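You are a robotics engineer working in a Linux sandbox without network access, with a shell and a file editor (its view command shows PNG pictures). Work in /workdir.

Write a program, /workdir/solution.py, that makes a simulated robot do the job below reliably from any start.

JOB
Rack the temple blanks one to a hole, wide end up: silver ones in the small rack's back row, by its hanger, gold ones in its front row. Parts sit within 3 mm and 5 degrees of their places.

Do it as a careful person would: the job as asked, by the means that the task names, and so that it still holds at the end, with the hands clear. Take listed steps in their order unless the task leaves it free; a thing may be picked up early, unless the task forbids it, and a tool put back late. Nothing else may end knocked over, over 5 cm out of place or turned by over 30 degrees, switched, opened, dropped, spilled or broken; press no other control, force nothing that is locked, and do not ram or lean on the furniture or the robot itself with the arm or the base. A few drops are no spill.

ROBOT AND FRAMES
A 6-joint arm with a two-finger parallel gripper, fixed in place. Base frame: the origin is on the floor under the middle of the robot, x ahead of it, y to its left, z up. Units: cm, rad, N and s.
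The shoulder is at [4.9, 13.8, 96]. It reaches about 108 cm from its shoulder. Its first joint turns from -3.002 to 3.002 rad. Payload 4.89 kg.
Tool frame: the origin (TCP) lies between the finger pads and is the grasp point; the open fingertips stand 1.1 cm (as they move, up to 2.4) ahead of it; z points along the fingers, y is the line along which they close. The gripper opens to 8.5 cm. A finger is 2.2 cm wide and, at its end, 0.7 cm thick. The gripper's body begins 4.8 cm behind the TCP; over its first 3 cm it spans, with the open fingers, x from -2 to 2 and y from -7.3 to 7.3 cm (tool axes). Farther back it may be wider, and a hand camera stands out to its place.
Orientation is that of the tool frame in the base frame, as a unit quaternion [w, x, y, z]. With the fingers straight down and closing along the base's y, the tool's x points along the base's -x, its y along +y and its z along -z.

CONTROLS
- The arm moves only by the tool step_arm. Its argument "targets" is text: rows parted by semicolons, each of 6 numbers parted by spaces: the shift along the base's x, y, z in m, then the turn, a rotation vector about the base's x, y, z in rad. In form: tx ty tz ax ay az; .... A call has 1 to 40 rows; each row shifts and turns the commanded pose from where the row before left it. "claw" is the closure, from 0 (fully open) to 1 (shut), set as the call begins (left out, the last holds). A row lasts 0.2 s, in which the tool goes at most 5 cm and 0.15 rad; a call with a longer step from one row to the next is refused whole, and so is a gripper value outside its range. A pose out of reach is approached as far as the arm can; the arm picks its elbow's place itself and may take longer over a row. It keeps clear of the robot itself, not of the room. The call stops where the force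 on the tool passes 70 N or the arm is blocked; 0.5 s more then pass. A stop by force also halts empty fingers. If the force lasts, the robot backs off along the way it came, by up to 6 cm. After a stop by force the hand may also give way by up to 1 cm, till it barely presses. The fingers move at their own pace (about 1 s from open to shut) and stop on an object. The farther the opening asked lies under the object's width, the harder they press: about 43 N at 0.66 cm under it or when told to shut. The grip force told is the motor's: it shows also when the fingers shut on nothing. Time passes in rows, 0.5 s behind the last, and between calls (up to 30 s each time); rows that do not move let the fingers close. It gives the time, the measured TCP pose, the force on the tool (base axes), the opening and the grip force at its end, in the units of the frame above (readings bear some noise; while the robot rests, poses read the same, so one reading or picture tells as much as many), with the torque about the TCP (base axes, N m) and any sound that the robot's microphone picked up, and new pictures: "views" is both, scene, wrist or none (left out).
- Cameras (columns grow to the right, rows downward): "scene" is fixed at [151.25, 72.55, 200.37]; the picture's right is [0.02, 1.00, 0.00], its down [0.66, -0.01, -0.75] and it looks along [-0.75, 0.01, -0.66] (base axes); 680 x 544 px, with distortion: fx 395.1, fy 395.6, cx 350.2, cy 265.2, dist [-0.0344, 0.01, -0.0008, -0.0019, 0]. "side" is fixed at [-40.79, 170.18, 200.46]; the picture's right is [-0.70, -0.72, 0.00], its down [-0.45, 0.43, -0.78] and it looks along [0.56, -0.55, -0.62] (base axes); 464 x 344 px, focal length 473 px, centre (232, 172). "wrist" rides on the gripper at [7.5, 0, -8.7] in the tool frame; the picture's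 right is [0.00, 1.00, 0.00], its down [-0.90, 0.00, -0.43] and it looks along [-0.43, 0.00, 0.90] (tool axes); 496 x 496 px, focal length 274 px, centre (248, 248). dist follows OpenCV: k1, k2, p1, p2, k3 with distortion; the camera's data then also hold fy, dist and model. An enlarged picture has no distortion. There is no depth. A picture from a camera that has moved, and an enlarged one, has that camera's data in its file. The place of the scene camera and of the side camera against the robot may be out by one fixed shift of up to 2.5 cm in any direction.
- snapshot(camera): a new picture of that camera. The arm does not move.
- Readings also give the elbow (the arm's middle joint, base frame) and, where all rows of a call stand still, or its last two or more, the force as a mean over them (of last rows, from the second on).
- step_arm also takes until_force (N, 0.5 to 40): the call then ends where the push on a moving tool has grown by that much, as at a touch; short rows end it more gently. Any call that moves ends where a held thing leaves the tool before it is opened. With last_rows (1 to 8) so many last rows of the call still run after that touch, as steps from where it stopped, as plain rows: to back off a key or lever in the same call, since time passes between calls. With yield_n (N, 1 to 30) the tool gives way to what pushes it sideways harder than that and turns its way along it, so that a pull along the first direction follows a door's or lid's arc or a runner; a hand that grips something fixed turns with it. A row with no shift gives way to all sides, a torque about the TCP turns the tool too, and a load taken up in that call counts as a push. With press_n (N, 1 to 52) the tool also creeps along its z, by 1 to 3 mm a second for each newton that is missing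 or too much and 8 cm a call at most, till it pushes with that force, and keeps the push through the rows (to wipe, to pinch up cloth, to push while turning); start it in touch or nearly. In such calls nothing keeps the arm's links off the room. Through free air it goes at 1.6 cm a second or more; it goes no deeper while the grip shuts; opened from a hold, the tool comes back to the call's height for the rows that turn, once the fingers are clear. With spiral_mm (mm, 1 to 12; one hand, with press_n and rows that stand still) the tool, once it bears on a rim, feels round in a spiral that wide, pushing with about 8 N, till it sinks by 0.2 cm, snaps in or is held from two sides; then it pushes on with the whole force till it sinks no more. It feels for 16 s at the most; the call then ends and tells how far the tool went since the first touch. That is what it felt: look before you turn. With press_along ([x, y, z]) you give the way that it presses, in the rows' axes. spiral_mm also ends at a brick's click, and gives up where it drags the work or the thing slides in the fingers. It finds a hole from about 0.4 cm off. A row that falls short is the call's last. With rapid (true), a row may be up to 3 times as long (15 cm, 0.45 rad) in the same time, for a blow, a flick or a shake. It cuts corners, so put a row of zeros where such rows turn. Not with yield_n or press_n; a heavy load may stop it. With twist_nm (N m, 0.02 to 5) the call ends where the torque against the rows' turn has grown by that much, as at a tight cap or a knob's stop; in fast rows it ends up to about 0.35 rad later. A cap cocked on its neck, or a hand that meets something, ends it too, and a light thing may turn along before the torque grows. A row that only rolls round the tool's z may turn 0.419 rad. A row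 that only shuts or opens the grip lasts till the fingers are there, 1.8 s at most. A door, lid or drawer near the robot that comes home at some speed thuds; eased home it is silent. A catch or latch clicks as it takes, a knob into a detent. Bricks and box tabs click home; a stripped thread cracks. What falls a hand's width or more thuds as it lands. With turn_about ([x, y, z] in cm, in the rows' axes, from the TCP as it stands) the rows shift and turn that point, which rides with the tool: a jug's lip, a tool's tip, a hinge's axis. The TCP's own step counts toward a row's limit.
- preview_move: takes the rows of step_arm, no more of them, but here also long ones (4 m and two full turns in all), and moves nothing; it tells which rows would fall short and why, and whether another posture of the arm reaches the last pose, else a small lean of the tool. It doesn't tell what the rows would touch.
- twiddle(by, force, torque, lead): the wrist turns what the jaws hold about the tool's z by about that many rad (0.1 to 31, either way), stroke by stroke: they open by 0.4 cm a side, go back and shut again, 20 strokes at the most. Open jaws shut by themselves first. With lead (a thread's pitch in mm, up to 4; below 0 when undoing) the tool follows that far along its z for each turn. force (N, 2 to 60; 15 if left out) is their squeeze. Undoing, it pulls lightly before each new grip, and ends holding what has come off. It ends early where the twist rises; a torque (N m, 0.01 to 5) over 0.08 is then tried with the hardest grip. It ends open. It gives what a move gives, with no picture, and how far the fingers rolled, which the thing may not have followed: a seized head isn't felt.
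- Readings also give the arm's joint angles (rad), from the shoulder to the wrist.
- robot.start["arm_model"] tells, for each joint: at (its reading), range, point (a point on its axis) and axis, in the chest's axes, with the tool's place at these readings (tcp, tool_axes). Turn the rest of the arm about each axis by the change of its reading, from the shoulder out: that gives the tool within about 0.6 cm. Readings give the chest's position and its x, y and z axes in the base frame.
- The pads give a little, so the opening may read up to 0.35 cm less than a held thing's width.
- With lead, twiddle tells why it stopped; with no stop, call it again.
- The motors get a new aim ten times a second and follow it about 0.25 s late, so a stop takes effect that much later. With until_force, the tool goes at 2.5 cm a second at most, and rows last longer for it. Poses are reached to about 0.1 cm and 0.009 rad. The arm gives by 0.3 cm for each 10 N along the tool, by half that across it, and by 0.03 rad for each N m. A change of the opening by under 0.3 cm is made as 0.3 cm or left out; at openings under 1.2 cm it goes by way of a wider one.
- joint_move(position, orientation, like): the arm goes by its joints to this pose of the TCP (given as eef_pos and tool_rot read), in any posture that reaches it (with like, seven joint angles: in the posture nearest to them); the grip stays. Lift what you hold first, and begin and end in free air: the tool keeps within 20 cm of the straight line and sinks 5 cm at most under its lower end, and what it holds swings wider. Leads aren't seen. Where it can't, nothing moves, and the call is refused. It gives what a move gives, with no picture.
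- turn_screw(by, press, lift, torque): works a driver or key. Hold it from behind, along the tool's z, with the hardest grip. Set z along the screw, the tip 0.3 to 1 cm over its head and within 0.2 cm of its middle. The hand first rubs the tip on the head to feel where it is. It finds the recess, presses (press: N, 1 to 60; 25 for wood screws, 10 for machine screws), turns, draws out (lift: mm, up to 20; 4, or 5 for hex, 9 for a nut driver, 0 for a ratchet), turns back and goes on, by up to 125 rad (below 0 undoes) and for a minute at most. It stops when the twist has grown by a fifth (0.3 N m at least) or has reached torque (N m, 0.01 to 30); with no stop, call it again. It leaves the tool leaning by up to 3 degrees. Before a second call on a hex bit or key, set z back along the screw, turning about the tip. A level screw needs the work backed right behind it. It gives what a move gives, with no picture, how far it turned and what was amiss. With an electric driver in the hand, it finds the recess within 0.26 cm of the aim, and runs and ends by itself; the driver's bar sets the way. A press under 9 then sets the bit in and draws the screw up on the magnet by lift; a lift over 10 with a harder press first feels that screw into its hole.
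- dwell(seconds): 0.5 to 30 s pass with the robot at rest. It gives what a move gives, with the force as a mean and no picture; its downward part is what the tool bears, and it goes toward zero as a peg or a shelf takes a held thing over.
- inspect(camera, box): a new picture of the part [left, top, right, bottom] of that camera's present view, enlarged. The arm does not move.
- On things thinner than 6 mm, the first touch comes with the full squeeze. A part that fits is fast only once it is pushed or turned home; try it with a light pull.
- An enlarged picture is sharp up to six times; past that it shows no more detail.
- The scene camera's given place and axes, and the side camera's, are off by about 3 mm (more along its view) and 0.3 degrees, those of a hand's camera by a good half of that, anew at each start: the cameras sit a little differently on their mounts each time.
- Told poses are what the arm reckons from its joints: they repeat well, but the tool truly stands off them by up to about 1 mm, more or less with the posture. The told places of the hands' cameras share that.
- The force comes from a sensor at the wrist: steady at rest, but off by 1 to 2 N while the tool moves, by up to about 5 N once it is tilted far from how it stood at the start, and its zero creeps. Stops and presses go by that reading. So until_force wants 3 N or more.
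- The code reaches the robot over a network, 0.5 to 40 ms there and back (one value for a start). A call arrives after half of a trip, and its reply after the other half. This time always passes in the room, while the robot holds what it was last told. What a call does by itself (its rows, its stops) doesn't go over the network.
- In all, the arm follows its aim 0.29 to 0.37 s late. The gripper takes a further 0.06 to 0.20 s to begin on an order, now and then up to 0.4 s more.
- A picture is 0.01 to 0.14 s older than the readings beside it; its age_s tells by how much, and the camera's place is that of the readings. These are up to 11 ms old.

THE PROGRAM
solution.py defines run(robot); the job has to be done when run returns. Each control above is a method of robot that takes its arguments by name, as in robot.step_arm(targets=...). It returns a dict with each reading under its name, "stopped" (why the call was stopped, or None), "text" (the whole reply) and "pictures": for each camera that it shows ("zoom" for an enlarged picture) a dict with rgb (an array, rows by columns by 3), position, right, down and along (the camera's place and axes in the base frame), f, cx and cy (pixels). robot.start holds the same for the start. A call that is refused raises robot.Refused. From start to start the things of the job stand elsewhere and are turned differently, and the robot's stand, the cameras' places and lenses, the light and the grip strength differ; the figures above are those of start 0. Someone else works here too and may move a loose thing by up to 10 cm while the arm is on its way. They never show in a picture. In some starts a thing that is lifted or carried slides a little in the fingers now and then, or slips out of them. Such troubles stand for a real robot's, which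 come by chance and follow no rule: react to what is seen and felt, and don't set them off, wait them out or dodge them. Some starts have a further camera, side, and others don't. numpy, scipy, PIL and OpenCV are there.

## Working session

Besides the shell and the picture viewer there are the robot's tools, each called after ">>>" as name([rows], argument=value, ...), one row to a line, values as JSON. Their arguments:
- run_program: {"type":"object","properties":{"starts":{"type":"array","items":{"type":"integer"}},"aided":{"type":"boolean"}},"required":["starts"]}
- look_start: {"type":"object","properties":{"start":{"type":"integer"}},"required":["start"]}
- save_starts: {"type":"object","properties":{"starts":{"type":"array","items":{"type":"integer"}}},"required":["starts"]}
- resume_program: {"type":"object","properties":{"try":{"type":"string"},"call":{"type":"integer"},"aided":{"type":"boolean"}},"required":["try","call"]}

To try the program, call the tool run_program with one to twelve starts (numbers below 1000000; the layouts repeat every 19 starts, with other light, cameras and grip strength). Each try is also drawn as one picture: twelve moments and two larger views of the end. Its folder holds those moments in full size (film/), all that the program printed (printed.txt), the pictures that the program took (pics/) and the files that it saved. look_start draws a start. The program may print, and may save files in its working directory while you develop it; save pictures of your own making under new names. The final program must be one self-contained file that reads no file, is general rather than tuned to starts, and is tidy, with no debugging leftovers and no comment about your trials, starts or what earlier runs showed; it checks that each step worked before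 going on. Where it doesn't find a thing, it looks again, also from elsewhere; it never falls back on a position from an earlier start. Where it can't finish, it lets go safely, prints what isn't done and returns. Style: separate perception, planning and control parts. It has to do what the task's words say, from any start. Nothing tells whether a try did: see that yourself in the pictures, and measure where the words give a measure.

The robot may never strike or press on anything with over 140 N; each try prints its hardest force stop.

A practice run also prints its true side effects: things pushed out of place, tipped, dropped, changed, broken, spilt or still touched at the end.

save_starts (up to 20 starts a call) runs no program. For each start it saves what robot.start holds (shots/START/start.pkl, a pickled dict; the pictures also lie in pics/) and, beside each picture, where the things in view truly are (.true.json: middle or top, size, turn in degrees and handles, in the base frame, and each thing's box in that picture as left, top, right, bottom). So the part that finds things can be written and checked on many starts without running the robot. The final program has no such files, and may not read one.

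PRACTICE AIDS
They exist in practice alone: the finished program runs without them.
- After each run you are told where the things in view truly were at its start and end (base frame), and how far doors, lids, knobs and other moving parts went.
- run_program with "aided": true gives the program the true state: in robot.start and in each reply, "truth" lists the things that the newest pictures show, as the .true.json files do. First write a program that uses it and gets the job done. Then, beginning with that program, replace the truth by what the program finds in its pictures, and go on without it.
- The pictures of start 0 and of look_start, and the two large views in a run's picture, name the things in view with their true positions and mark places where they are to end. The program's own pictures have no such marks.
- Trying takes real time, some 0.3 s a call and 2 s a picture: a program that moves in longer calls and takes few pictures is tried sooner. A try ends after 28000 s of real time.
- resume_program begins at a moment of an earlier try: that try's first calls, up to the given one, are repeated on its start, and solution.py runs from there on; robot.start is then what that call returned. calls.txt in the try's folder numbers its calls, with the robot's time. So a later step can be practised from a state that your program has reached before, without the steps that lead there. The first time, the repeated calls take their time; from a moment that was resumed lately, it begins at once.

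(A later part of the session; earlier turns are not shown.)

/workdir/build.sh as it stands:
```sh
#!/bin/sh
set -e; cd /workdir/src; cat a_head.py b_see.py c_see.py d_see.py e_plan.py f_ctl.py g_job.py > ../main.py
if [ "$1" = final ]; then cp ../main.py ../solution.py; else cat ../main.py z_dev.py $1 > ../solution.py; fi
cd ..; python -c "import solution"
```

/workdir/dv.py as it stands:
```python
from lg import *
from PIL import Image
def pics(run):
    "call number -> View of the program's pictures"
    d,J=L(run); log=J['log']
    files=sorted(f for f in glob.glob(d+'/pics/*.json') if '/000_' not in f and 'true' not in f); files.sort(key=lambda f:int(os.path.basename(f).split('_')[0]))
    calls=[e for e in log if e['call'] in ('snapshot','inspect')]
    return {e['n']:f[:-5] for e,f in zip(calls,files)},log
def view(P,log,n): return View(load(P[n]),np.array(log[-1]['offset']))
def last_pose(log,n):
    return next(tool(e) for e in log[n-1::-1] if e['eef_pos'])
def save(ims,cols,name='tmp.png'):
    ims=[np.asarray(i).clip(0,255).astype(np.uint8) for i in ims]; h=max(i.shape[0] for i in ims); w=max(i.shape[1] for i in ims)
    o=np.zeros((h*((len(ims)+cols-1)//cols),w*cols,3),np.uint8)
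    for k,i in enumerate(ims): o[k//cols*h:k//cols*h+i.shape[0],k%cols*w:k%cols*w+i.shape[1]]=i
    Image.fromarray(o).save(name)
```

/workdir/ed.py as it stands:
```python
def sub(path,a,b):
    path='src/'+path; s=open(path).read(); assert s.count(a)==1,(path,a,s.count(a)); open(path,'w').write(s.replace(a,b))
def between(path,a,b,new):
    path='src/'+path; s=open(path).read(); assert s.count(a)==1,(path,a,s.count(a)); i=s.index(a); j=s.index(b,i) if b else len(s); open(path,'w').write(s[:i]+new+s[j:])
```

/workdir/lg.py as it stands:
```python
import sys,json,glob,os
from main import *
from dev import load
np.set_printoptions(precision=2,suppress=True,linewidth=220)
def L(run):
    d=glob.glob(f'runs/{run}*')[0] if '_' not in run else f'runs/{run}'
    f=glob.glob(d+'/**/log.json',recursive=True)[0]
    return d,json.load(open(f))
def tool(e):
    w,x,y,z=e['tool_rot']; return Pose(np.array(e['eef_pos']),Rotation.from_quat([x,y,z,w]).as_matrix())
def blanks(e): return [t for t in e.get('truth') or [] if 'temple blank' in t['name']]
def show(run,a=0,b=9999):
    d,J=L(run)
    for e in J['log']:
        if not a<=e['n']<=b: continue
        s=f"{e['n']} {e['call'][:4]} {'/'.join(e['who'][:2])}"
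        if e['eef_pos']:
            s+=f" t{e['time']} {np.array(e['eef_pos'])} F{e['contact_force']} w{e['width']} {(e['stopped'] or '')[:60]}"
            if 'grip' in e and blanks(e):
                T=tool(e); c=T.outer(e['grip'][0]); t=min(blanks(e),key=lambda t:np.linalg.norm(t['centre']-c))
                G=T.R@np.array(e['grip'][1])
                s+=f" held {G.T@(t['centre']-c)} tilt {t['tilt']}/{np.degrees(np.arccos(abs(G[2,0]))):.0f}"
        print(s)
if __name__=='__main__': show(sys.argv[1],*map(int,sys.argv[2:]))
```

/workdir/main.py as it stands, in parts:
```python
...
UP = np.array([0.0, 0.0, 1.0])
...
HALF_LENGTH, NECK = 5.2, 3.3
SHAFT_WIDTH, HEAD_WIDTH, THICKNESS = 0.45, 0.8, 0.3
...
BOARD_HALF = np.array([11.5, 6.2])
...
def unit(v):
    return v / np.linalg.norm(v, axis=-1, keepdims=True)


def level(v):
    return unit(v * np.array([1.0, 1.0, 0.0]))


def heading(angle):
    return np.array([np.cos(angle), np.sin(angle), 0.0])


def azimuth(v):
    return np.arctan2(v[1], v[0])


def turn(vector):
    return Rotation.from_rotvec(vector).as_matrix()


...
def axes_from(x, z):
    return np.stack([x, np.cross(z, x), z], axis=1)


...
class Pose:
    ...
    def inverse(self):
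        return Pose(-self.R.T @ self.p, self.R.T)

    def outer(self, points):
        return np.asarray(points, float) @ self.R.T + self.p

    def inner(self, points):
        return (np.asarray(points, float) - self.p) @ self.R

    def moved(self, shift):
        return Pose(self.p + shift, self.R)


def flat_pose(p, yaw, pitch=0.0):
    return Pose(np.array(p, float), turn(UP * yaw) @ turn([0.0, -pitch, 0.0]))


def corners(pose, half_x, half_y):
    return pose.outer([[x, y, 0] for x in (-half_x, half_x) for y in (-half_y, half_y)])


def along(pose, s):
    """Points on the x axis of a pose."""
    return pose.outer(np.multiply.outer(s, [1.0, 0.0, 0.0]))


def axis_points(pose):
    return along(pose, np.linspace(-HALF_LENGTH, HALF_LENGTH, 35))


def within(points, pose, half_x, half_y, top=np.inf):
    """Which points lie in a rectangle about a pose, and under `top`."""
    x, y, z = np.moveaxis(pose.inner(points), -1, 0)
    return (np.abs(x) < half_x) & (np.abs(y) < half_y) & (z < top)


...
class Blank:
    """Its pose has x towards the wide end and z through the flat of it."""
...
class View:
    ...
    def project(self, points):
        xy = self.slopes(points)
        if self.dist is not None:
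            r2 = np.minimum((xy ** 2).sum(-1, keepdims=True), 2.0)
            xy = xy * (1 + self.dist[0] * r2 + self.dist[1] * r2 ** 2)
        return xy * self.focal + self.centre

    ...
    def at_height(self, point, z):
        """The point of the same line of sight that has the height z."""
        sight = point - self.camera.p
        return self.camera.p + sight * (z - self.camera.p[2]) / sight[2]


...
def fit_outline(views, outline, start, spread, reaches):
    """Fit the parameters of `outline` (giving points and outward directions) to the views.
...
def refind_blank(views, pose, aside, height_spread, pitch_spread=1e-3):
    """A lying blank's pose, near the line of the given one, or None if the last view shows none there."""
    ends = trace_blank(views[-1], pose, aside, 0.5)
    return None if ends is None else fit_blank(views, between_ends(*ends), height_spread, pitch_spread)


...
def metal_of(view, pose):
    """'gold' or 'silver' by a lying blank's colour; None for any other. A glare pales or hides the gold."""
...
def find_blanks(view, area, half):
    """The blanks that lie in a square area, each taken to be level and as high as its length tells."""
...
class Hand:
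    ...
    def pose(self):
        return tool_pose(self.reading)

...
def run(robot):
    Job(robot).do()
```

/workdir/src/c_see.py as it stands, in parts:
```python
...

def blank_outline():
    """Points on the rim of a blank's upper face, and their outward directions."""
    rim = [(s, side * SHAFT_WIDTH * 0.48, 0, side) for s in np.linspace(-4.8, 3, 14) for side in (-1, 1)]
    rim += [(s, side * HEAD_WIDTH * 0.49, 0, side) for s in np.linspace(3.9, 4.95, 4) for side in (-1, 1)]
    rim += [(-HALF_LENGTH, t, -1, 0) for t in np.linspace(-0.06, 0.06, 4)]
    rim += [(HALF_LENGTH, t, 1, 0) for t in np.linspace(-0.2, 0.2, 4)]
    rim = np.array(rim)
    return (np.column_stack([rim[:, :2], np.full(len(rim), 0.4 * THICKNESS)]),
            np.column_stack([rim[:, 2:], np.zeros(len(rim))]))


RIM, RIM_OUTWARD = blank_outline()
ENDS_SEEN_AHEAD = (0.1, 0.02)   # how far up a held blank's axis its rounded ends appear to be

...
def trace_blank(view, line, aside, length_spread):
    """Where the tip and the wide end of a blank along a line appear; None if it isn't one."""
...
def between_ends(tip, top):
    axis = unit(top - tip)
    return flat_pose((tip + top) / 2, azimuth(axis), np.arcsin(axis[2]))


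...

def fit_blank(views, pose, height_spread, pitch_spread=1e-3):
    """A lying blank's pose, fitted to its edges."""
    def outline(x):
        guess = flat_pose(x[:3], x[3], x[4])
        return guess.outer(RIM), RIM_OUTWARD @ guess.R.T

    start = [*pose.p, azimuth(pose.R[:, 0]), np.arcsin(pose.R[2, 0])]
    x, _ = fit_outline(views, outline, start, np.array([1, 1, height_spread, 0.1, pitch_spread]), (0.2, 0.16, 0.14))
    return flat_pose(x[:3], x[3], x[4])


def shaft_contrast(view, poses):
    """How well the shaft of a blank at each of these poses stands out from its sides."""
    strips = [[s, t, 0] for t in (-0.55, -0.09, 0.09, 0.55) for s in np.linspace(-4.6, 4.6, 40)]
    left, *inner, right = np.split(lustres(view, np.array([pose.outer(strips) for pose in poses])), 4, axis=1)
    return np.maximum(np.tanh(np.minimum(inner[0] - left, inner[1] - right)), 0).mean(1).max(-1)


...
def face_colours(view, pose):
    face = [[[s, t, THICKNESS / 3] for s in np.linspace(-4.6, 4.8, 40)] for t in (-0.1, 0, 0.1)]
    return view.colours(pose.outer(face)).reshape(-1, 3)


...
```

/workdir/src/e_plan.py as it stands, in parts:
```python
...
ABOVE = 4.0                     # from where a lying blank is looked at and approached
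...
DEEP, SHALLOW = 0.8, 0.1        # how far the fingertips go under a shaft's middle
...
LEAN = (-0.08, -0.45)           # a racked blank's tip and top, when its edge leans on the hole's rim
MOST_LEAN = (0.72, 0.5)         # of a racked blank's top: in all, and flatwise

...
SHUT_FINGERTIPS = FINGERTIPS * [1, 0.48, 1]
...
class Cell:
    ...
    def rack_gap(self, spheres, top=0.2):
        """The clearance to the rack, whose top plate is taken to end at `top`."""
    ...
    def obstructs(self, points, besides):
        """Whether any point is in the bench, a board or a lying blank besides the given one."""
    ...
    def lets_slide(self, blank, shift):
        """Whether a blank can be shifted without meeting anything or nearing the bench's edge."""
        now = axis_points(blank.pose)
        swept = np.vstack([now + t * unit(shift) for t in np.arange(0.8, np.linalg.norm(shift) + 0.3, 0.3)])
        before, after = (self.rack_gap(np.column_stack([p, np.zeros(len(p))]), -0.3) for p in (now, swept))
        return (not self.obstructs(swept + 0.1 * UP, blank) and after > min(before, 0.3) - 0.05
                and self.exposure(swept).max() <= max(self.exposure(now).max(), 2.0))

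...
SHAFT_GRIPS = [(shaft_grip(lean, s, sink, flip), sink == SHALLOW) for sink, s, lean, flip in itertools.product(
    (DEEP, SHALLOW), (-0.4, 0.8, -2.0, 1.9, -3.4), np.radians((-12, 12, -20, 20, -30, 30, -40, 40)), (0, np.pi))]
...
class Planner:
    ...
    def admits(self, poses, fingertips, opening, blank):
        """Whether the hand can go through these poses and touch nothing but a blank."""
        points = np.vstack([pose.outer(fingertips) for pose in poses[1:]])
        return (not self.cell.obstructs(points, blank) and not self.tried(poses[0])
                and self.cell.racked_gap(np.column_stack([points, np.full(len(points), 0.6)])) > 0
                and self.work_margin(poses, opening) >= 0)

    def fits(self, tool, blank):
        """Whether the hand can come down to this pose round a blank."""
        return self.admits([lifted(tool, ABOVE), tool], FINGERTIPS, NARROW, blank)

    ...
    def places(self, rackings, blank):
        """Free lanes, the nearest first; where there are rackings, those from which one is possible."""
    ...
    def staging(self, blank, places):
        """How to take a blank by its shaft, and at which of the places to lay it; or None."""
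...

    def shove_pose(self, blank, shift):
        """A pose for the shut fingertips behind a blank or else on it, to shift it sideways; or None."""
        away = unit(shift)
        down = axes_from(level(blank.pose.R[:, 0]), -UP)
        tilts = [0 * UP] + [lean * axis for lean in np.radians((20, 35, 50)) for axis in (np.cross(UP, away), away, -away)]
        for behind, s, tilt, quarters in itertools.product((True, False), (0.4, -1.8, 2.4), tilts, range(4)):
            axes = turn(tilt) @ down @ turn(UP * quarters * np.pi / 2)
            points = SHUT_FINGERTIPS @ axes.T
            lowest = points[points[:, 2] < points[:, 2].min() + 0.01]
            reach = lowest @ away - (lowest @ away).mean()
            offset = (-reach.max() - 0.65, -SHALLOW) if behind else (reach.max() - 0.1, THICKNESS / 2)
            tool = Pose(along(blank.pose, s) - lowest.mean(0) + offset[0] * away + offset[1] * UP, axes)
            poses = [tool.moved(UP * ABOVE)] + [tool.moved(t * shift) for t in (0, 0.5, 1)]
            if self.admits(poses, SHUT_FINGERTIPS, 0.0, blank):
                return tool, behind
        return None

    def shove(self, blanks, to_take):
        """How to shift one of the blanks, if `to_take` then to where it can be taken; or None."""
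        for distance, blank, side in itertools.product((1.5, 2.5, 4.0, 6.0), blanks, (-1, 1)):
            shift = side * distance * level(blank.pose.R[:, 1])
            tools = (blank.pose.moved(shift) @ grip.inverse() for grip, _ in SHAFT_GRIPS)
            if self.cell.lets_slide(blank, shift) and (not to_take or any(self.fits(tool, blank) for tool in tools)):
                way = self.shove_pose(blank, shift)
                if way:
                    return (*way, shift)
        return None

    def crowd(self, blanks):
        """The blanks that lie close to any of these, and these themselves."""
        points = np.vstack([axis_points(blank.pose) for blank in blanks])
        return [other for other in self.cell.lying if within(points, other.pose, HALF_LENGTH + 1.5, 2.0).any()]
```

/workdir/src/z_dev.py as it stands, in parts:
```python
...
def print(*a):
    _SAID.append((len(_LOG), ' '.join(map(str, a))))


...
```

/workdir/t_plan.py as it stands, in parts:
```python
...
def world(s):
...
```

View /workdir/tmp.png

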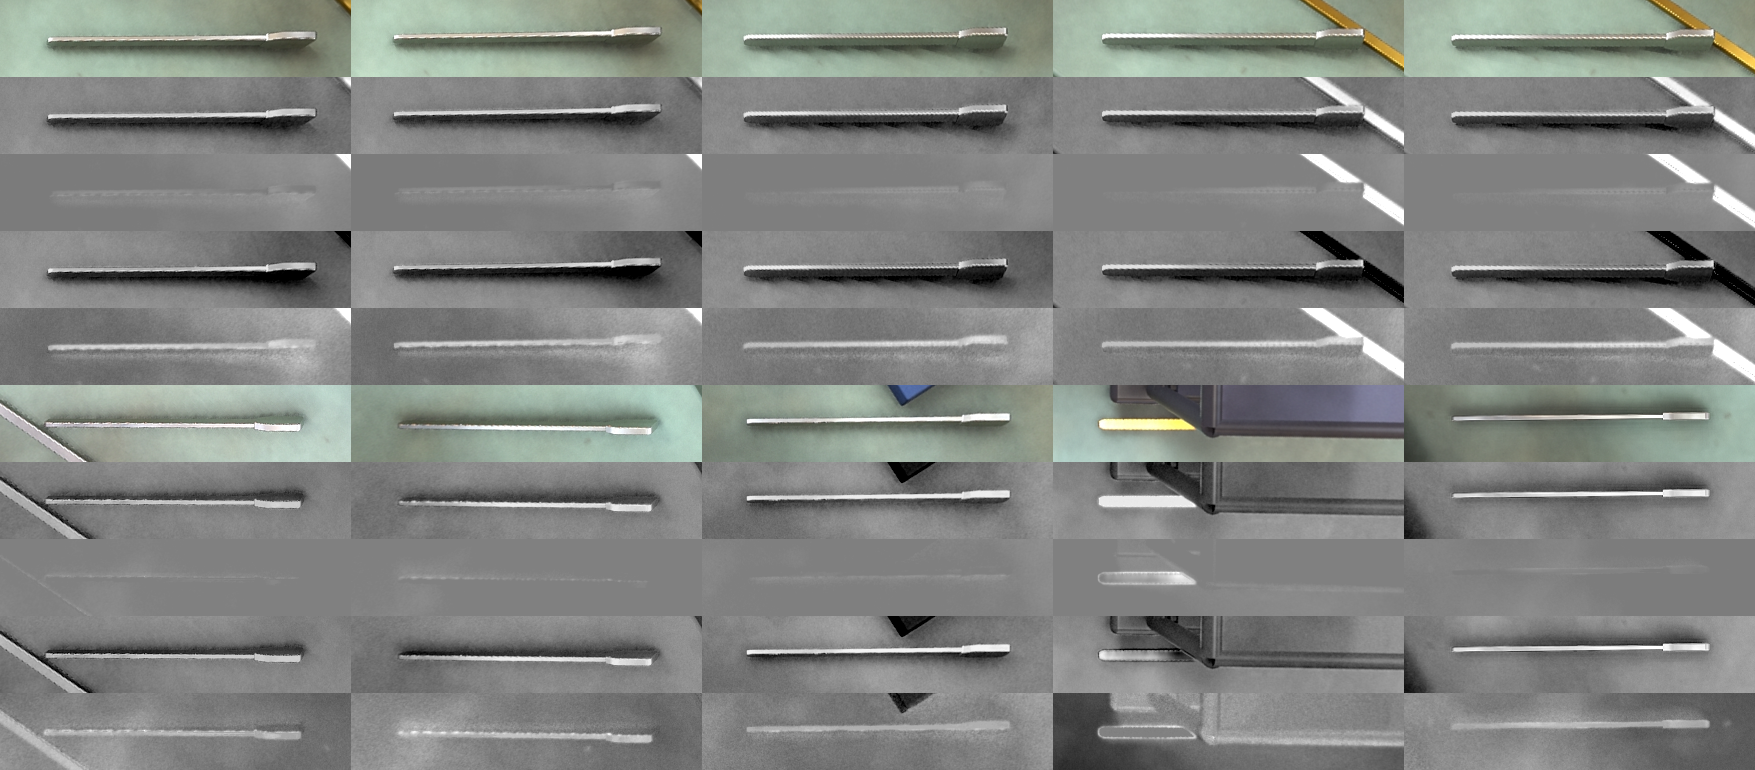

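```bash
cd /workdir; python - <<'EOF'
from ed import *
between('c_see.py','def blank_outline','ENDS_SEEN_AHEAD =','''def blank_outline(shaft, head, rise):
    """Points on the rim of a blank's upper face, whose head is higher by `rise`, and their outward directions."""
    rim = [(s, side * shaft * 0.48, 0, 0, side) for s in np.linspace(-4.8, 3, 14) for side in (-1, 1)]
    rim += [(s, side * head * 0.49, rise, 0, side) for s in np.linspace(3.9, 4.95, 4) for side in (-1, 1)]
    rim += [(-HALF_LENGTH, t * shaft, 0, -1, 0) for t in np.linspace(-0.13, 0.13, 4)]
    rim += [(HALF_LENGTH, t * head, rise, 1, 0) for t in np.linspace(-0.25, 0.25, 4)]
    rim = np.array(rim)
    return rim[:, :3] + 0.4 * THICKNESS * UP, np.column_stack([rim[:, 3:], np.zeros(len(rim))])


FLAT_OUTLINE = blank_outline(SHAFT_WIDTH, HEAD_WIDTH, 0.0)
EDGE_OUTLINE = blank_outline(0.75 * THICKNESS, THICKNESS, (HEAD_WIDTH - SHAFT_WIDTH) / 2)
''')
between('c_see.py','def fit_blank','def shaft_contrast','''def fit_blank(views, pose, height_spread, pitch_spread=1e-3):
    """A lying blank's pose, fitted to the outline that it has on its flat or, if that suits better, on its edge."""
    def fit(rim, outward):
        def outline(x):
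            guess = flat_pose(x[:3], x[3], x[4])
            return guess.outer(rim), outward @ guess.R.T

        start = [*pose.p, azimuth(pose.R[:, 0]), np.arcsin(pose.R[2, 0])]
        spread = np.array([1, 1, height_spread, 0.1, pitch_spread])
        x, on_outline = fit_outline(views, outline, start, spread, (0.2, 0.16, 0.14))
        return flat_pose(x[:3], x[3], x[4]), on_outline.mean()

    (flat, flat_share), (on_edge, edge_share) = fit(*FLAT_OUTLINE), fit(*EDGE_OUTLINE)
    return on_edge if edge_share > flat_share + 0.05 else flat


''')
sub('c_see.py','for t in (-0.1, 0, 0.1)]','for t in (-0.07, 0, 0.07)]')
EOF
./build.sh; OMP_NUM_THREADS=1 python t_d6.py
```

```text
Counter({'good': 178, ('phantom', False): 67, 'bad': 14, ('phantom', True): 1, 'lost': 1})
10=17.0:470/472g[-0.1,-0.1,-0.3]t0 65=17.7:219/229sPH 77=17.16:41/45s[0.0,0.0,0.1]t10 83=17.16:89/91g[-0.2,-0.1,0.4]t1 84=17.16:89/93s[-0.0,-0.0,0.3]t0 89=17.16:299/303g[-0.0,-0.1,0.3]t0 92=17.16:432/434g[-0.1,-0.0,0.4]t1 93=17.16:432/436s[2.3,-2.5,-3.1]t53 99=17.16:491/493s[-0.1,-0.1,-0.1]t6 148=17.12:546/548g[-0.2,0.1,-0.3]t2 178=17.1:49/51s[-0.1,-0.0,-0.1]t6 180=17.1:253/257s[-0.6,-0.1,-0.0]t0 193=17.5:110/112s[-0.2,0.1,-0.5]t2 194=17.5:115/117s[0.2,0.0,-0.4]t0 200=17.5:338/340g[0.0,0.0,-0.3]t1 216=17.17:668/670glost
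```

```bash
cd /workdir; cat > t_r1.py <<'EOF'
"regression: confirm and on-rib scan accuracy"
from dv import *
import pickle
from multiprocessing import Pool
def job(run):
    P,log=pics(run); out=[]; k=0
    for i,e in enumerate(log):
        if e['n'] not in P: continue
        if e['who'][:2]==['look','confirm']:
            v=view(P,log,e['n']); tcp=last_pose(log,e['n']).p
            poses=[flat_pose(p,azimuth(x),np.arcsin(x[2])) for _,p,x in e['lying']]
            prior=min(poses,key=lambda p:np.linalg.norm((axis_points(p)-tcp)[:,:2],axis=1).min())
            t=min(blanks(e),key=lambda t:np.linalg.norm(t['centre']-prior.p),default=None)
            if not t or np.linalg.norm(t['centre']-prior.p)>1.0: continue
            ribs=abs(t['centre'][2]-78.1)<.15 and t['tilt']>87
            if ribs and i%3: continue
            pose=refind_blank([v],prior,0.5,0.04); m=pose and metal_of(v,pose)
            out.append(('confirm '+('ribs' if ribs else 'stray'),run,e['n'],t['name'][0],m,pose.inner(t['centre']) if pose else None))
        elif e['who'][:2]==['zoom','scan'] and k<2 and run[:3]=='012':
            k+=1; v=view(P,log,e['n']); rack=Pose(*map(np.array,e['rack'])); area=Pose(v.at_height(v.camera.p+v.camera.R[:,2],78.1),rack.R)
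            seen=find_blanks(v,area,14); T=[t for t in blanks(log[i-1]) if within(np.array(t['centre']),area,10,8)]
            for t in T:
                b=min(seen,key=lambda b:np.linalg.norm(b.pose.p-t['centre']),default=None)
                ok=b and np.linalg.norm(b.pose.p-t['centre'])<1.0
                pose=refind_blank([v],Pose(v.at_height(b.pose.p,78.1),b.pose.R),.15,.05) if ok else None
                out.append(('scan',run,e['n'],t['name'][0],b.colour if ok else None,pose.inner(t['centre']) if pose else None))
            out+=[('extra',run,e['n'],'','',np.zeros(3)) for b in seen if min(np.linalg.norm(b.pose.p-t['centre']) for t in blanks(log[i-1]))>1.5]
    return out
if __name__=='__main__':
    runs=[os.path.basename(p) for p in glob.glob('runs/017*')+glob.glob('runs/012*')]
    D=sum(Pool(2).map(job,runs,1),[])
    for k in sorted({d[0] for d in D}):
        S=[d for d in D if d[0]==k]; E=np.array([d[5] for d in S if d[5] is not None])
        print(k,len(S),'lost',[f'{d[1][1:3]}.{d[1][9:]}:{d[2]}' for d in S if d[5] is None or d[4] is None],'wrong colour',sum(bool(d[4]) and d[4][0]!=d[3] for d in S),'sd',E.std(0),'p98',np.percentile(np.abs(E),98,axis=0),'max',np.abs(E).max(0))
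EOF
time OMP_NUM_THREADS=1 python t_r1.py; cp main.py tmp/main_new.py; cat old/src_013/{a_head,b_see,c_see,d_see}.py > main.py; OMP_NUM_THREADS=1 python t_r1.py; ./build.sh
```

```text
confirm ribs 216 lost [] wrong colour 3 sd [0.11 0.07 0.05] p98 [0.18 0.17 0.16] max [1.   0.21 0.18]
confirm stray 119 lost [] wrong colour 2 sd [0.42 0.09 0.2 ] p98 [1.35 0.22 0.75] max [2.76 0.27 0.84]
extra 1 lost [] wrong colour 0 sd [0. 0. 0.] p98 [0. 0. 0.] max [0. 0. 0.]
scan 85 lost [] wrong colour 0 sd [0.06 0.07 0.03] p98 [0.14 0.16 0.06] max [0.15 0.2  0.07]
confirm ribs 216 lost ['17.18:580'] wrong colour 6 sd [0.11 0.07 0.05] p98 [0.18 0.17 0.16] max [1.   0.21 0.18]
confirm stray 119 lost ['17.9:203', '17.1:46', '17.5:119'] wrong colour 4 sd [0.41 0.11 0.2 ] p98 [1.4  0.27 0.76] max [2.67 0.3  0.82]
scan 85 lost [] wrong colour 0 sd [0.06 0.07 0.03] p98 [0.14 0.16 0.06] max [0.15 0.19 0.07]
real	0m32.506s
user	0m57.664s
sys	0m3.989s
```

```bash
cd /workdir; cat > t_r2.py <<'EOF'
from t_r1 import *
def job2(run):
    P,log=pics(run); out=[]
    for i,e in enumerate(log):
        if e['n'] in P and e['who'][:2]==['look','confirm']:
            tcp=last_pose(log,e['n']).p
            poses=[flat_pose(p,azimuth(x),np.arcsin(x[2])) for _,p,x in e['lying']]
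            prior=min(poses,key=lambda p:np.linalg.norm((axis_points(p)-tcp)[:,:2],axis=1).min())
            t=min(blanks(e),key=lambda t:np.linalg.norm(t['centre']-prior.p),default=None)
            if not t or np.linalg.norm(t['centre']-prior.p)>1.0: continue
            if abs(t['centre'][2]-78.1)<.15 and t['tilt']>87 and i%3: continue
            v=view(P,log,e['n']); pose=refind_blank([v],prior,0.5,0.04)
            if pose and abs(pose.inner(t['centre'])[0])>0.5:
                im=v.rgb.astype(np.uint8).copy()
                for p,col in ((prior,(255,0,0)),(pose,(0,0,255))):
                    for j,u in enumerate(v.project(along(p,[-5.2,5.2]))): cv2.circle(im,tuple(map(int,u)),5+4*j,col,2)
                im=cv2.resize(im,(300,300),interpolation=cv2.INTER_AREA)
                cv2.putText(im,f"{run[1:3]}.{run[9:]}:{e['n']} prior{prior.inner(t['centre']).round(1)}",(2,12),0,0.45,(255,0,255),1)
                cv2.putText(im,f"now{pose.inner(t['centre']).round(1)}",(2,28),0,0.45,(255,0,255),1); out.append(im)
    return out
runs=[os.path.basename(p) for p in glob.glob('runs/017*')+glob.glob('runs/012*')]
ims=sum(Pool(2).map(job2,runs,1),[]); print(len(ims)); save(ims[:18],6)
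EOF
OMP_NUM_THREADS=1 python t_r2.py
```

```text
11
```

View /workdir/tmp.png

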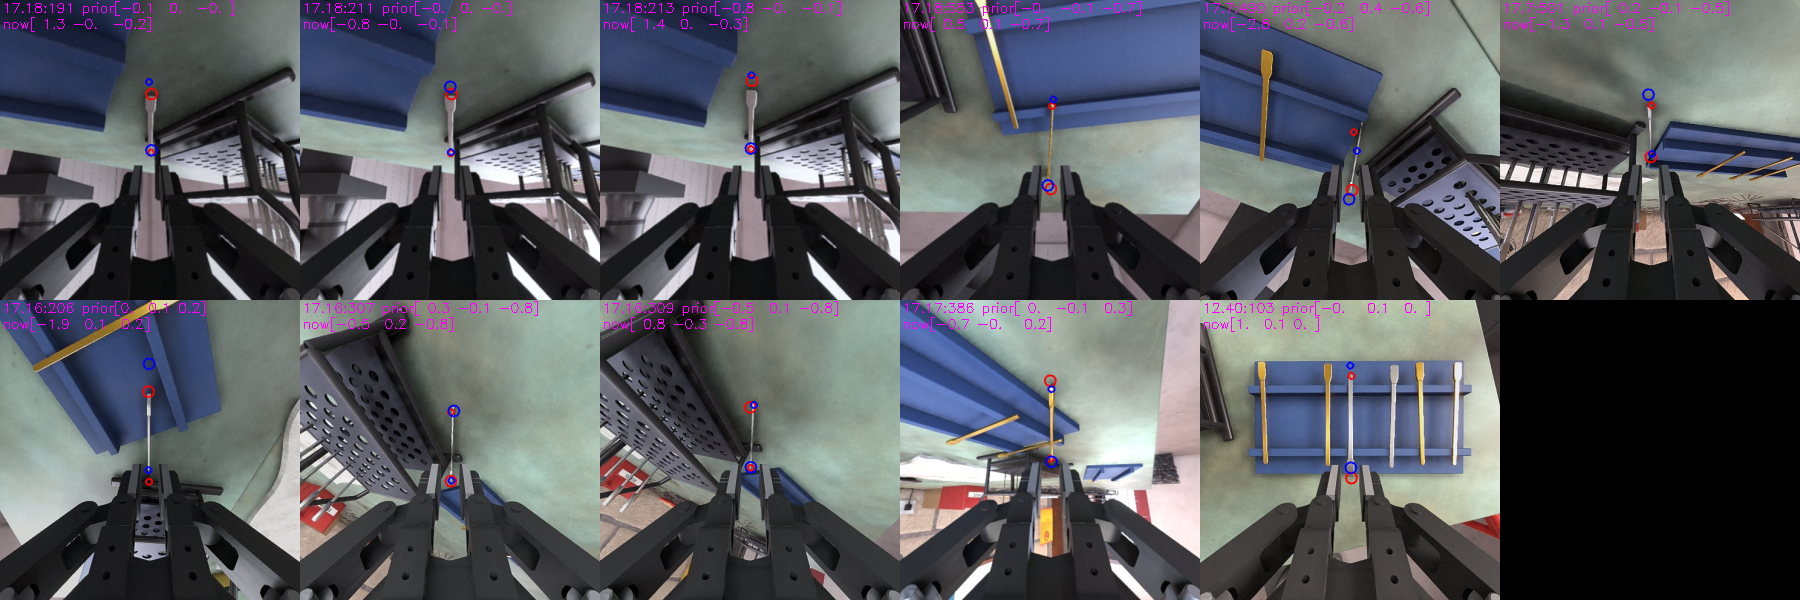

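```bash
cd /workdir; python - <<'EOF'
from ed import *
between('c_see.py','def fit_blank','def shaft_contrast','''def fit_blank(views, pose, shape, height_spread, pitch_spread):
    """A lying blank's pose fitted to an outline, and the share of that outline that is seen."""
    def outline(x):
        guess = flat_pose(x[:3], x[3], x[4])
        return guess.outer(shape[0]), shape[1] @ guess.R.T

    start = [*pose.p, azimuth(pose.R[:, 0]), np.arcsin(pose.R[2, 0])]
    spread = np.array([1, 1, height_spread, 0.1, pitch_spread])
    x, seen = fit_outline(views, outline, start, spread, (0.2, 0.16, 0.14))
    return flat_pose(x[:3], x[3], x[4]), seen.mean()


''')
between('c_see.py','def refind_blank','def fit_in_depth','''def refind_blank(views, pose, aside, height_spread, pitch_spread=1e-3):
    """A lying blank's pose, near the line of the given one, or None if the last view shows none there.

    It is taken to lie on its flat, with its ends where they were, unless its edges tell otherwise.
    """
    ends = trace_blank(views[-1], pose, aside, 0.5)
    if ends is None:
        return None
    traced = between_ends(*ends)
    kept = between_ends(*along(traced, traced.inner(along(pose, [-HALF_LENGTH, HALF_LENGTH]))[:, 0]))
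    best_pose, best_share = None, -1.0
    for shape, start in itertools.product((FLAT_OUTLINE, EDGE_OUTLINE), (kept, traced)):
        fitted, share = fit_blank(views, start, shape, height_spread, pitch_spread)
        if share > best_share + 0.04:
            best_pose, best_share = fitted, share
        if best_share > 0.9:
            break
    return best_pose


''')
EOF
./build.sh; export OMP_NUM_THREADS=1; python t_r1.py; python t_d6.py; python t_r2.py
```

```text
confirm ribs 216 lost [] wrong colour 3 sd [0.09 0.07 0.05] p98 [0.18 0.17 0.16] max [0.37 0.21 0.19]
confirm stray 119 lost [] wrong colour 2 sd [0.17 0.09 0.2 ] p98 [0.53 0.23 0.75] max [0.82 0.27 0.84]
extra 1 lost [] wrong colour 0 sd [0. 0. 0.] p98 [0. 0. 0.] max [0. 0. 0.]
scan 85 lost [] wrong colour 0 sd [0.06 0.07 0.03] p98 [0.14 0.16 0.06] max [0.15 0.2  0.07]
Counter({'good': 182, ('phantom', False): 67, 'bad': 10, ('phantom', True): 1, 'lost': 1})
65=17.7:219/229sPH 83=17.16:89/91g[-0.1,-0.1,0.4]t1 84=17.16:89/93s[-0.0,-0.0,0.3]t0 85=17.16:89/97s[-0.9,-0.1,-0.0]t1 89=17.16:299/303g[-0.0,-0.1,0.3]t0 92=17.16:432/434g[-0.1,-0.0,0.4]t1 93=17.16:432/436s[2.6,-2.6,-3.1]t54 148=17.12:546/548g[-0.2,0.1,-0.3]t2 193=17.5:110/112s[0.0,0.1,-0.6]t0 194=17.5:115/117s[0.2,0.0,-0.4]t0 200=17.5:338/340g[0.0,0.1,-0.3]t1 216=17.17:668/670glost
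3
```

```bash
cd /workdir; cat t_sg.py; echo ----; cat t_plan.py | head -40; echo ---; cat mk.py; cat tmp/sab.py; cat ev.py
```

```text
from t_plan import *
for s in range(19):
    st,cell,pl=world(s); out=''
    for ng in (0,3,7):
        out+=' |'
        for k in range(6,-1,-1):
            cell.filled={(0,j):np.radians(55) for j in range(7-ng,7)}; cell.filled.update({(4,j):np.radians(50) for j in range(k+1,7)})
            r=pl.rackings((4,k)); e=pl.extraction(resting(pl.upright((4,k),r[0].swing if r else 0.87),np.array([-0.45,0])))
            out+=' '+str(len(r))+('e' if e else '-')
    cell.filled={(4,j):np.radians(50) for j in range(7)}; out+=' G'
    for k in range(6,-1,-1):
        r=pl.rackings((0,k)); up=pl.upright((0,k),r[0].swing)
        out+=' '+''.join('e' if pl.extraction(resting(up,np.array(l))) else '-' for l in ((-.45,0),(-1,0),(1,0),(0,1),(0,-1)))
        cell.filled[(0,k)]=r[0].swing
    print(s,out,flush=True)
----
import glob,sys,pickle,json,time
from main import *
np.set_printoptions(precision=2,suppress=True,linewidth=200)
def truth(s):
    T={}
    for cam in ('scene','side','wrist'):
        t=json.load(open(f'shots/{s}/pics/000_{cam}.true.json'))
        t=t if isinstance(t,list) else t.get('things',t)
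        for x in t:
            if 'centre' in x: T[(x['name'],tuple(x['centre']))]=x
    return list(T.values())
def world(s):
    st=pickle.load(open(f'shots/{s}/start.pkl','rb')); T=truth(s); cell=Cell()
    cell.lying=[Blank(flat_pose(x['centre'],np.radians(x['yaw']+90)),x['name'].split()[0]) for x in T if 'temple blank' in x['name']]
    R=turn(UP*np.radians(-45)); cell.lying.sort(key=lambda b:b.pose.p@R[:,0])
    for g in (cell.lying[:7],cell.lying[7:]):
        p=np.mean([b.pose.p for b in g],0); a=azimuth(np.mean([b.pose.R[:,0] for b in g],0))
        cell.boards.append(flat_pose([*(p-0.25*heading(a))[:2],76],a-np.pi/2))
    p=np.mean([b.p for b in cell.boards],0)+5*R[:,1]
    for f in glob.glob('runs/*/log.json'):
        if int(f.split('start')[1].split('/')[0])%19==s:
            r=[e['rack'] for e in json.load(open(f))['log'] if 'rack' in e]
            if r: p=np.array(r[0][0]); break
    cell.rack=Pose(np.array([*p[:2],83.]),R)
    return st,cell,Planner(Arm(st),cell)
if __name__=='__main__':
  for s in map(int,sys.argv[1:]):
    st,cell,pl=world(s); out=''; t0=time.time(); q=np.array(st['joint angles'])[JOINTS]; n0=len(cell.lying); onr=sum(cell.on_ribs(b.pose) for b in cell.lying); expo=[]
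    def go(goal,op,grip=None):
        global q,out
        way=goal and pl.route(q,goal,op,grip)
        if not way: out+='!'; 
        elif grip:
            P=np.array([(p@grip).p for l in way for p in l]); expo.append([within(P,cell.rack,8,5).sum()*2,cell.rack.inner(P)[:,1].min()])
        if goal: q=pl.arm.solve(goal)
    for b in cell.boards:
        for a in (0,0.6,-0.6): out+='.' if pl.viewpoint(b.p+2*UP,turn(UP*a)@cell.rack.R[:,1],1.5,(28,34,42)) else 'v'
    for colour,row in ROW_OF.items():
        for k in range(6,-1,-1):
            slot=(row,k); rk=pl.rackings(slot); out+=' '
---
"mk.py RUN n [code file]: tmp/res.py that goes on with the job from call n"
from lg import *
d,J=L(sys.argv[1]); log=J['log']; n=int(sys.argv[2]); e=log[min(n,len(log)-1)]
f=next(x for x in log[n:]+log[::-1] if 'lying' in x) if len(sys.argv)>4 else next(x for x in log[n-1::-1] if 'lying' in x)
S=dict(start={k:J['start'][k] for k in ('arm_model','chest position','chest axes')},offset=e['offset'],rack=e['rack'],filled=e['filled'],lying=f['lying'],boards=f['boards'])
code=open(sys.argv[3]).read() if len(sys.argv)>3 else 'job.do()'
open('tmp/res.py','w').write(f'''
_S = {S!r}
def _run(robot):
    r = robot.snapshot(camera="wrist")
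    robot.start = {{**robot.start, **r, **_S['start']}}
    job = Job(robot); hand, cell, planner = job.hand, job.cell, job.planner
    hand.offset = np.array(_S['offset']); hand.opening = NARROW
    cell.rack = Pose(*map(np.array, _S['rack'])); cell.bench = _S['boards'][0][0][2]
    cell.boards = [Pose(*map(np.array, b)) for b in _S['boards']]
    cell.filled = {{(r, k): s for r, k, s in _S['filled']}}
    cell.lying = [Blank(between_ends(np.array(p) - a, np.array(p) + a), c) for c, p, a in _S['lying']]
    job.rack_known = job.rack_checked = True
'''+''.join('    '+l+'\n' for l in code.splitlines()))
print(S['lying'],len(S['filled']))
os.system('./build.sh /workdir/tmp/res.py')

_rng, _done, _T0 = np.random.default_rng(), set(), _time.time()
_insert, _step = Job.insert, Job.step


def _sab_insert(self, racking):
    if racking.slot not in _done and _rng.random() < 0.45:
        hand = self.hand
        way = self.planner.route(hand.joints, self.planner.hover(racking), hand.width, self.grip)
        if way:
            _done.add(racking.slot)
            poses = sum(way, [])
            u = min(_rng.uniform(0.3, 1.15), 1.0)
            hand.follow([poses[:max(1, int(u * len(poses)))]])
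            print('DROP')
            hand.open_to(NARROW); hand.open_to(0)
            self.check_hold()
    _done.add(racking.slot)
    _insert(self, racking)


def _sab_step(self):
    return _time.time() - _T0 < 2700 and _step(self)


Job.insert, Job.step = _sab_insert, _sab_step
from lg import *
for p in sorted(sum([glob.glob(f'runs/{r}*') for r in sys.argv[1:]],[])):
    run=os.path.basename(p); d,J=L(run); log=J['log']
    es=[e for e in log if e['who'][:2]==['zoom','look_at_tops']]
    if not es: print(run,'none'); continue
    e=es[-1]; rk=next((t for t in e['truth'] if 'rack' in t['name']),None)
    rack=Pose(*map(np.array,e['rack'])); cell=Cell(); cell.rack=rack; pl=Planner(None,cell); out=[]
    for r,k,sw in sorted(e['filled']):
        up=pl.upright((r,k),sw); t=min(blanks(e),key=lambda t:np.linalg.norm(t['centre']-up.p)); o=up.inner(t['centre'])
        out.append(f"{t['tilt']}"+('' if np.hypot(o[1],o[2])<0.33 else f"({o[1]:+.2f},{o[2]:+.2f})")+('' if t['name'][0]=='gs'[r==4] else 'COL'))
    print(run[1:3],run.split('start')[1],len(out),' '.join(out))
```

```bash
cd /workdir; python - <<'EOF'
from ed import *
between('e_plan.py','    def shove_pose','    def crowd','''    def shove_pose(self, blank, shift):
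        """A pose for the shut fingertips behind a blank or else on it, and whether it is behind; or None."""
        away, pose = unit(shift), blank.pose
        if abs(away @ pose.R[:, 0]) > 0.5:
            end = -HALF_LENGTH * np.sign(away @ pose.R[:, 0])
            contacts = [(pose.outer([end, aside, 0]), True) for aside in (0, 0.6, -0.6)]
        else:
            contacts = [(along(pose, s), behind) for behind in (True, False) for s in (0.4, -1.8, 2.4)]
        down, aside = axes_from(level(pose.R[:, 0]), -UP), np.cross(UP, away)
        tilts = [0 * UP] + [lean * axis for lean in np.radians((20, 35, 50)) for axis in (aside, away, -away)]
        for (contact, behind), tilt, quarters in itertools.product(contacts, tilts, range(4)):
            axes = turn(tilt) @ down @ turn(UP * quarters * np.pi / 2)
            points = SHUT_FINGERTIPS @ axes.T
            lowest = points[points[:, 2] < points[:, 2].min() + 0.01]
            reach = lowest @ away - (lowest @ away).mean()
            offset = (-reach.max() - 0.65, -SHALLOW) if behind else (reach.max() - 0.1, THICKNESS / 2)
            tool = Pose(contact - lowest.mean(0) + offset[0] * away + offset[1] * UP, axes)
            poses = [tool.moved(UP * ABOVE)] + [tool.moved(t * shift) for t in np.linspace(0, 1, 5)]
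            if self.admits(poses, SHUT_FINGERTIPS, 0.0, blank):
                return tool, behind
        return None

    def shove(self, blanks, to_take):
        """How to shift one of the blanks, if `to_take` then to where it can be taken; or None."""
        for (axis, distance), blank, side in itertools.product(SHOVES, blanks, (-1, 1)):
            shift = side * distance * level(blank.pose.R[:, axis])
            tools = (blank.pose.moved(shift) @ grip.inverse() for grip, _ in SHAFT_GRIPS)
            if self.cell.lets_slide(blank, shift) and (not to_take or any(self.fits(tool, blank) for tool in tools)):
                way = self.shove_pose(blank, shift)
                if way:
                    return (*way, shift)
        return None

''')
sub('e_plan.py','''MOST_LEAN = (0.72''','''SHOVES = ((1, 1.5), (1, 2.5), (1, 4), (0, 4), (1, 6), (0, 7), (0, 10))  # along which axis of a blank, how far
MOST_LEAN = (0.72''')
EOF
./build.sh; cat > t_sh.py <<'EOF'
"random strays near the rack: can they be freed?"
from t_plan import *
from multiprocessing import Pool
def job(seed):
    rng=np.random.default_rng(seed); s=seed%19; st,cell,pl=world(s); keep=rng.permutation(14)[:rng.integers(2,12)]
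    cell.lying=[cell.lying[k] for k in keep]; n=13-len(keep)
    for j in range(n): cell.filled[(4,6-j) if j<7 else (0,13-j)]=0.9
    while True:
        p=cell.rack.outer([rng.uniform(-13,13),rng.uniform(-11,6),-6.85]); pose=flat_pose(p,rng.uniform(0,2*np.pi)); pts=axis_points(pose)
        if not cell.obstructs(pts,None) and cell.rack_gap(np.column_stack([pts,np.zeros(35)]),-.3)>0.2: break
    b=Blank(pose,'gold'); cell.lying.append(b); t0=time.time(); out=''
    for _ in range(4):
        if pl.staging(b,pl.places(None,b)): out+='T'; break
        w=pl.shove([b],True); k='s'
        if not w: w=pl.shove([b],False); k='u'
        if not w: out+='X'; break
        lengthwise=abs(unit(w[2])@b.pose.R[:,0])>.5
        out+=k+('L' if lengthwise else '')+('' if w[1] else 'p')+f'{np.linalg.norm(w[2]):.0f}'
        cell.lying.remove(b); b=Blank(b.pose.moved(w[2]),'gold'); cell.lying.append(b)
    return seed,out,cell.rack.inner(pose.p)[:2].round(1).tolist(),round(np.degrees(azimuth(cell.rack.R.T@pose.R[:,0]))),round(time.time()-t0)
if __name__=='__main__':
    R=Pool(2).map(job,range(int(sys.argv[1])),1)
    print(sum(r[1]=='T' for r in R),'direct of',len(R))
    for r in R:
        if r[1]!='T': print(*r)
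EOF
OMP_NUM_THREADS=1 timeout 560 python t_sh.py 60
```

```text
multiprocessing.pool.RemoteTraceback: 
"""
Traceback (most recent call last):
  File "/workdir/t_sh.py", line 6, in job
    cell.lying=[cell.lying[k] for k in keep]; n=13-len(keep)
                ~~~~~~~~~~^^^
IndexError: list index out of range
"""

The above exception was the direct cause of the following exception:

Traceback (most recent call last):
  File "/workdir/t_sh.py", line 22, in <module>
    R=Pool(2).map(job,range(int(sys.argv[1])),1)
IndexError: list index out of range
```

```bash
cd /workdir; sed -i 's/rng.permutation(14)/rng.permutation(len(cell.lying))/' t_sh.py; OMP_NUM_THREADS=1 timeout 560 python t_sh.py 60
```

```text
44 direct of 60
0 sL4T [-12.1, 1.4] 108 1
2 s3T [-2.8, -7.8] 170 2
3 s2T [-13.0, 5.5] 152 1
8 s2T [11.9, 1.2] 41 1
10 X [8.5, 4.9] 97 7
11 uL4uL4X [10.3, -3.7] 98 8
13 s2T [-11.1, 5.3] -78 2
20 up2u2up2u2 [-9.5, 0.9] -94 16
21 sp2T [-8.5, -4.5] -89 2
22 s2T [-11.7, -1.6] -96 1
24 sL4T [12.5, 3.6] -88 2
27 u2sL4T [-11.9, 3.5] 125 4
28 sL4T [-8.4, -2.2] -91 4
40 s3T [-10.8, 4.7] -104 1
46 sL7T [-11.6, 1.5] -80 2
58 up2u2sL4T [-8.8, 3.3] 100 10
```

```bash
cd /workdir; cat > t_sh2.py <<'EOF'
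from t_plan import *
for seed in map(int,sys.argv[1:]):
    rng=np.random.default_rng(seed); s=seed%19; st,cell,pl=world(s); keep=rng.permutation(len(cell.lying))[:rng.integers(2,12)]
    cell.lying=[cell.lying[k] for k in keep]; n=13-len(keep)
    for j in range(n): cell.filled[(4,6-j) if j<7 else (0,13-j)]=0.9
    while True:
        p=cell.rack.outer([rng.uniform(-13,13),rng.uniform(-11,6),-6.85]); pose=flat_pose(p,rng.uniform(0,2*np.pi)); pts=axis_points(pose)
        if not cell.obstructs(pts,None) and cell.rack_gap(np.column_stack([pts,np.zeros(35)]),-.3)>0.2: break
    b=Blank(pose,'gold'); cell.lying.append(b)
    print(seed,'rack',cell.rack.p,'places',len(pl.places(None,b)),[cell.rack.inner(corners(x,*BOARD_HALF))[:,:2].round().tolist() for x in cell.boards])
    for (axis,d),side in itertools.product(SHOVES,(-1,1)):
        sh=side*d*level(pose.R[:,axis]); ok=cell.lets_slide(b,sh)
        print('  ',(cell.rack.R.T@sh)[:2].round(1),ok,ok and sum(pl.fits(pose.moved(sh)@g.inverse(),b) for g,_ in SHAFT_GRIPS),ok and bool(pl.shove_pose(b,sh)),end=';')
    print()
EOF
python t_sh2.py 11 20 10
```

```text
11 rack [70.7  53.79 83.  ] places 18 [[[-17.0, -8.0], [-17.0, 4.0], [6.0, -9.0], [6.0, 4.0]], [[15.0, -10.0], [14.0, 3.0], [38.0, -7.0], [37.0, 5.0]]]
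   [1.5 0.2] False False False;   [-1.5 -0.2] True 8 False;   [2.5 0.4] False False False;   [-2.5 -0.4] False False False;   [4.  0.6] False False False;   [-4.  -0.6] False False False;   [ 0.6 -4. ] True 14 False;   [-0.6  4. ] True 0 True;   [5.9 0.9] False False False;   [-5.9 -0.9] False False False;   [ 1.  -6.9] True 41 False;   [-1.   6.9] True 0 True;   [ 1.4 -9.9] False False False;   [-1.4  9.9] True 0 True;
20 rack [63.75 60.73 83.  ] places 6 [[[-34.0, -14.0], [-38.0, -2.0], [-12.0, -6.0], [-17.0, 5.0]], [[9.0, -6.0], [10.0, 7.0], [32.0, -8.0], [33.0, 5.0]]]
   [-1.5  0.1] True 0 True;   [ 1.5 -0.1] False False False;   [-2.5  0.2] True 0 True;   [ 2.5 -0.2] False False False;   [-4.   0.3] False False False;   [ 4.  -0.3] False False False;   [0.3 4. ] True 0 True;   [-0.3 -4. ] True 3 False;   [-6.   0.5] False False False;   [ 6.  -0.5] False False False;   [0.5 7. ] True 0 True;   [-0.5 -7. ] True 13 False;   [ 0.8 10. ] True 0 False;   [ -0.8 -10. ] True 21 False;
10 rack [67.19 43.15 83.  ] places 16 [[[-38.0, -9.0], [-34.0, 3.0], [-16.0, -16.0], [-12.0, -4.0]], [[10.0, -3.0], [13.0, 9.0], [33.0, -8.0], [35.0, 4.0]]]
   [1.5 0.2] False False False;   [-1.5 -0.2] False False False;   [2.5 0.3] False False False;   [-2.5 -0.3] False False False;   [4.  0.5] False False False;   [-4.  -0.5] False False False;   [ 0.5 -4. ] True 0 False;   [-0.5  4. ] True 0 False;   [6.  0.8] False False False;   [-6.  -0.8] False False False;   [ 0.9 -6.9] True 8 False;   [-0.9  6.9] True 0 False;   [ 1.3 -9.9] True 24 False;   [-1.3  9.9] True 0 False;
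```

```bash
cd /workdir; python - <<'EOF'
from ed import *
sub('e_plan.py','''        down, aside = axes_from(level(pose.R[:, 0]), -UP), np.cross(UP, away)
        tilts = [0 * UP] + [lean * axis for lean in np.radians((20, 35, 50)) for axis in (aside, away, -away)]
''','''        down = axes_from(level(pose.R[:, 0]), -UP)
        tilts = [0 * UP] + [lean * heading(azimuth(away) + angle) for lean in np.radians((20, 35, 50))
                            for angle in np.radians((90, 0, 180, -90, 45, 135, -45, -135))]
''')
EOF
./build.sh; OMP_NUM_THREADS=1 timeout 570 python t_sh.py 100
```

```text
79 direct of 100
0 sL4T [-12.1, 1.4] 108 2
2 s3T [-2.8, -7.8] 170 4
3 s2T [-13.0, 5.5] 152 1
8 s2T [11.9, 1.2] 41 1
10 X [8.5, 4.9] 97 16
11 sp2T [10.3, -3.7] 98 2
13 s2T [-11.1, 5.3] -78 2
20 sL4T [-9.5, 0.9] -94 4
21 sp2T [-8.5, -4.5] -89 5
22 s2T [-11.7, -1.6] -96 1
24 sL4T [12.5, 3.6] -88 2
27 u2sL4T [-11.9, 3.5] 125 10
28 sL4T [-8.4, -2.2] -91 9
40 s3T [-10.8, 4.7] -104 2
46 sL7T [-11.6, 1.5] -80 3
58 up2sL7T [-8.8, 3.3] 100 10
63 s4T [-0.3, -7.9] 180 3
72 sp6T [-8.6, 5.4] 87 6
84 sp2T [-4.9, -7.2] 177 4
94 s2T [1.7, -8.5] 13 2
97 s2T [-11.1, 4.8] -71 2
```

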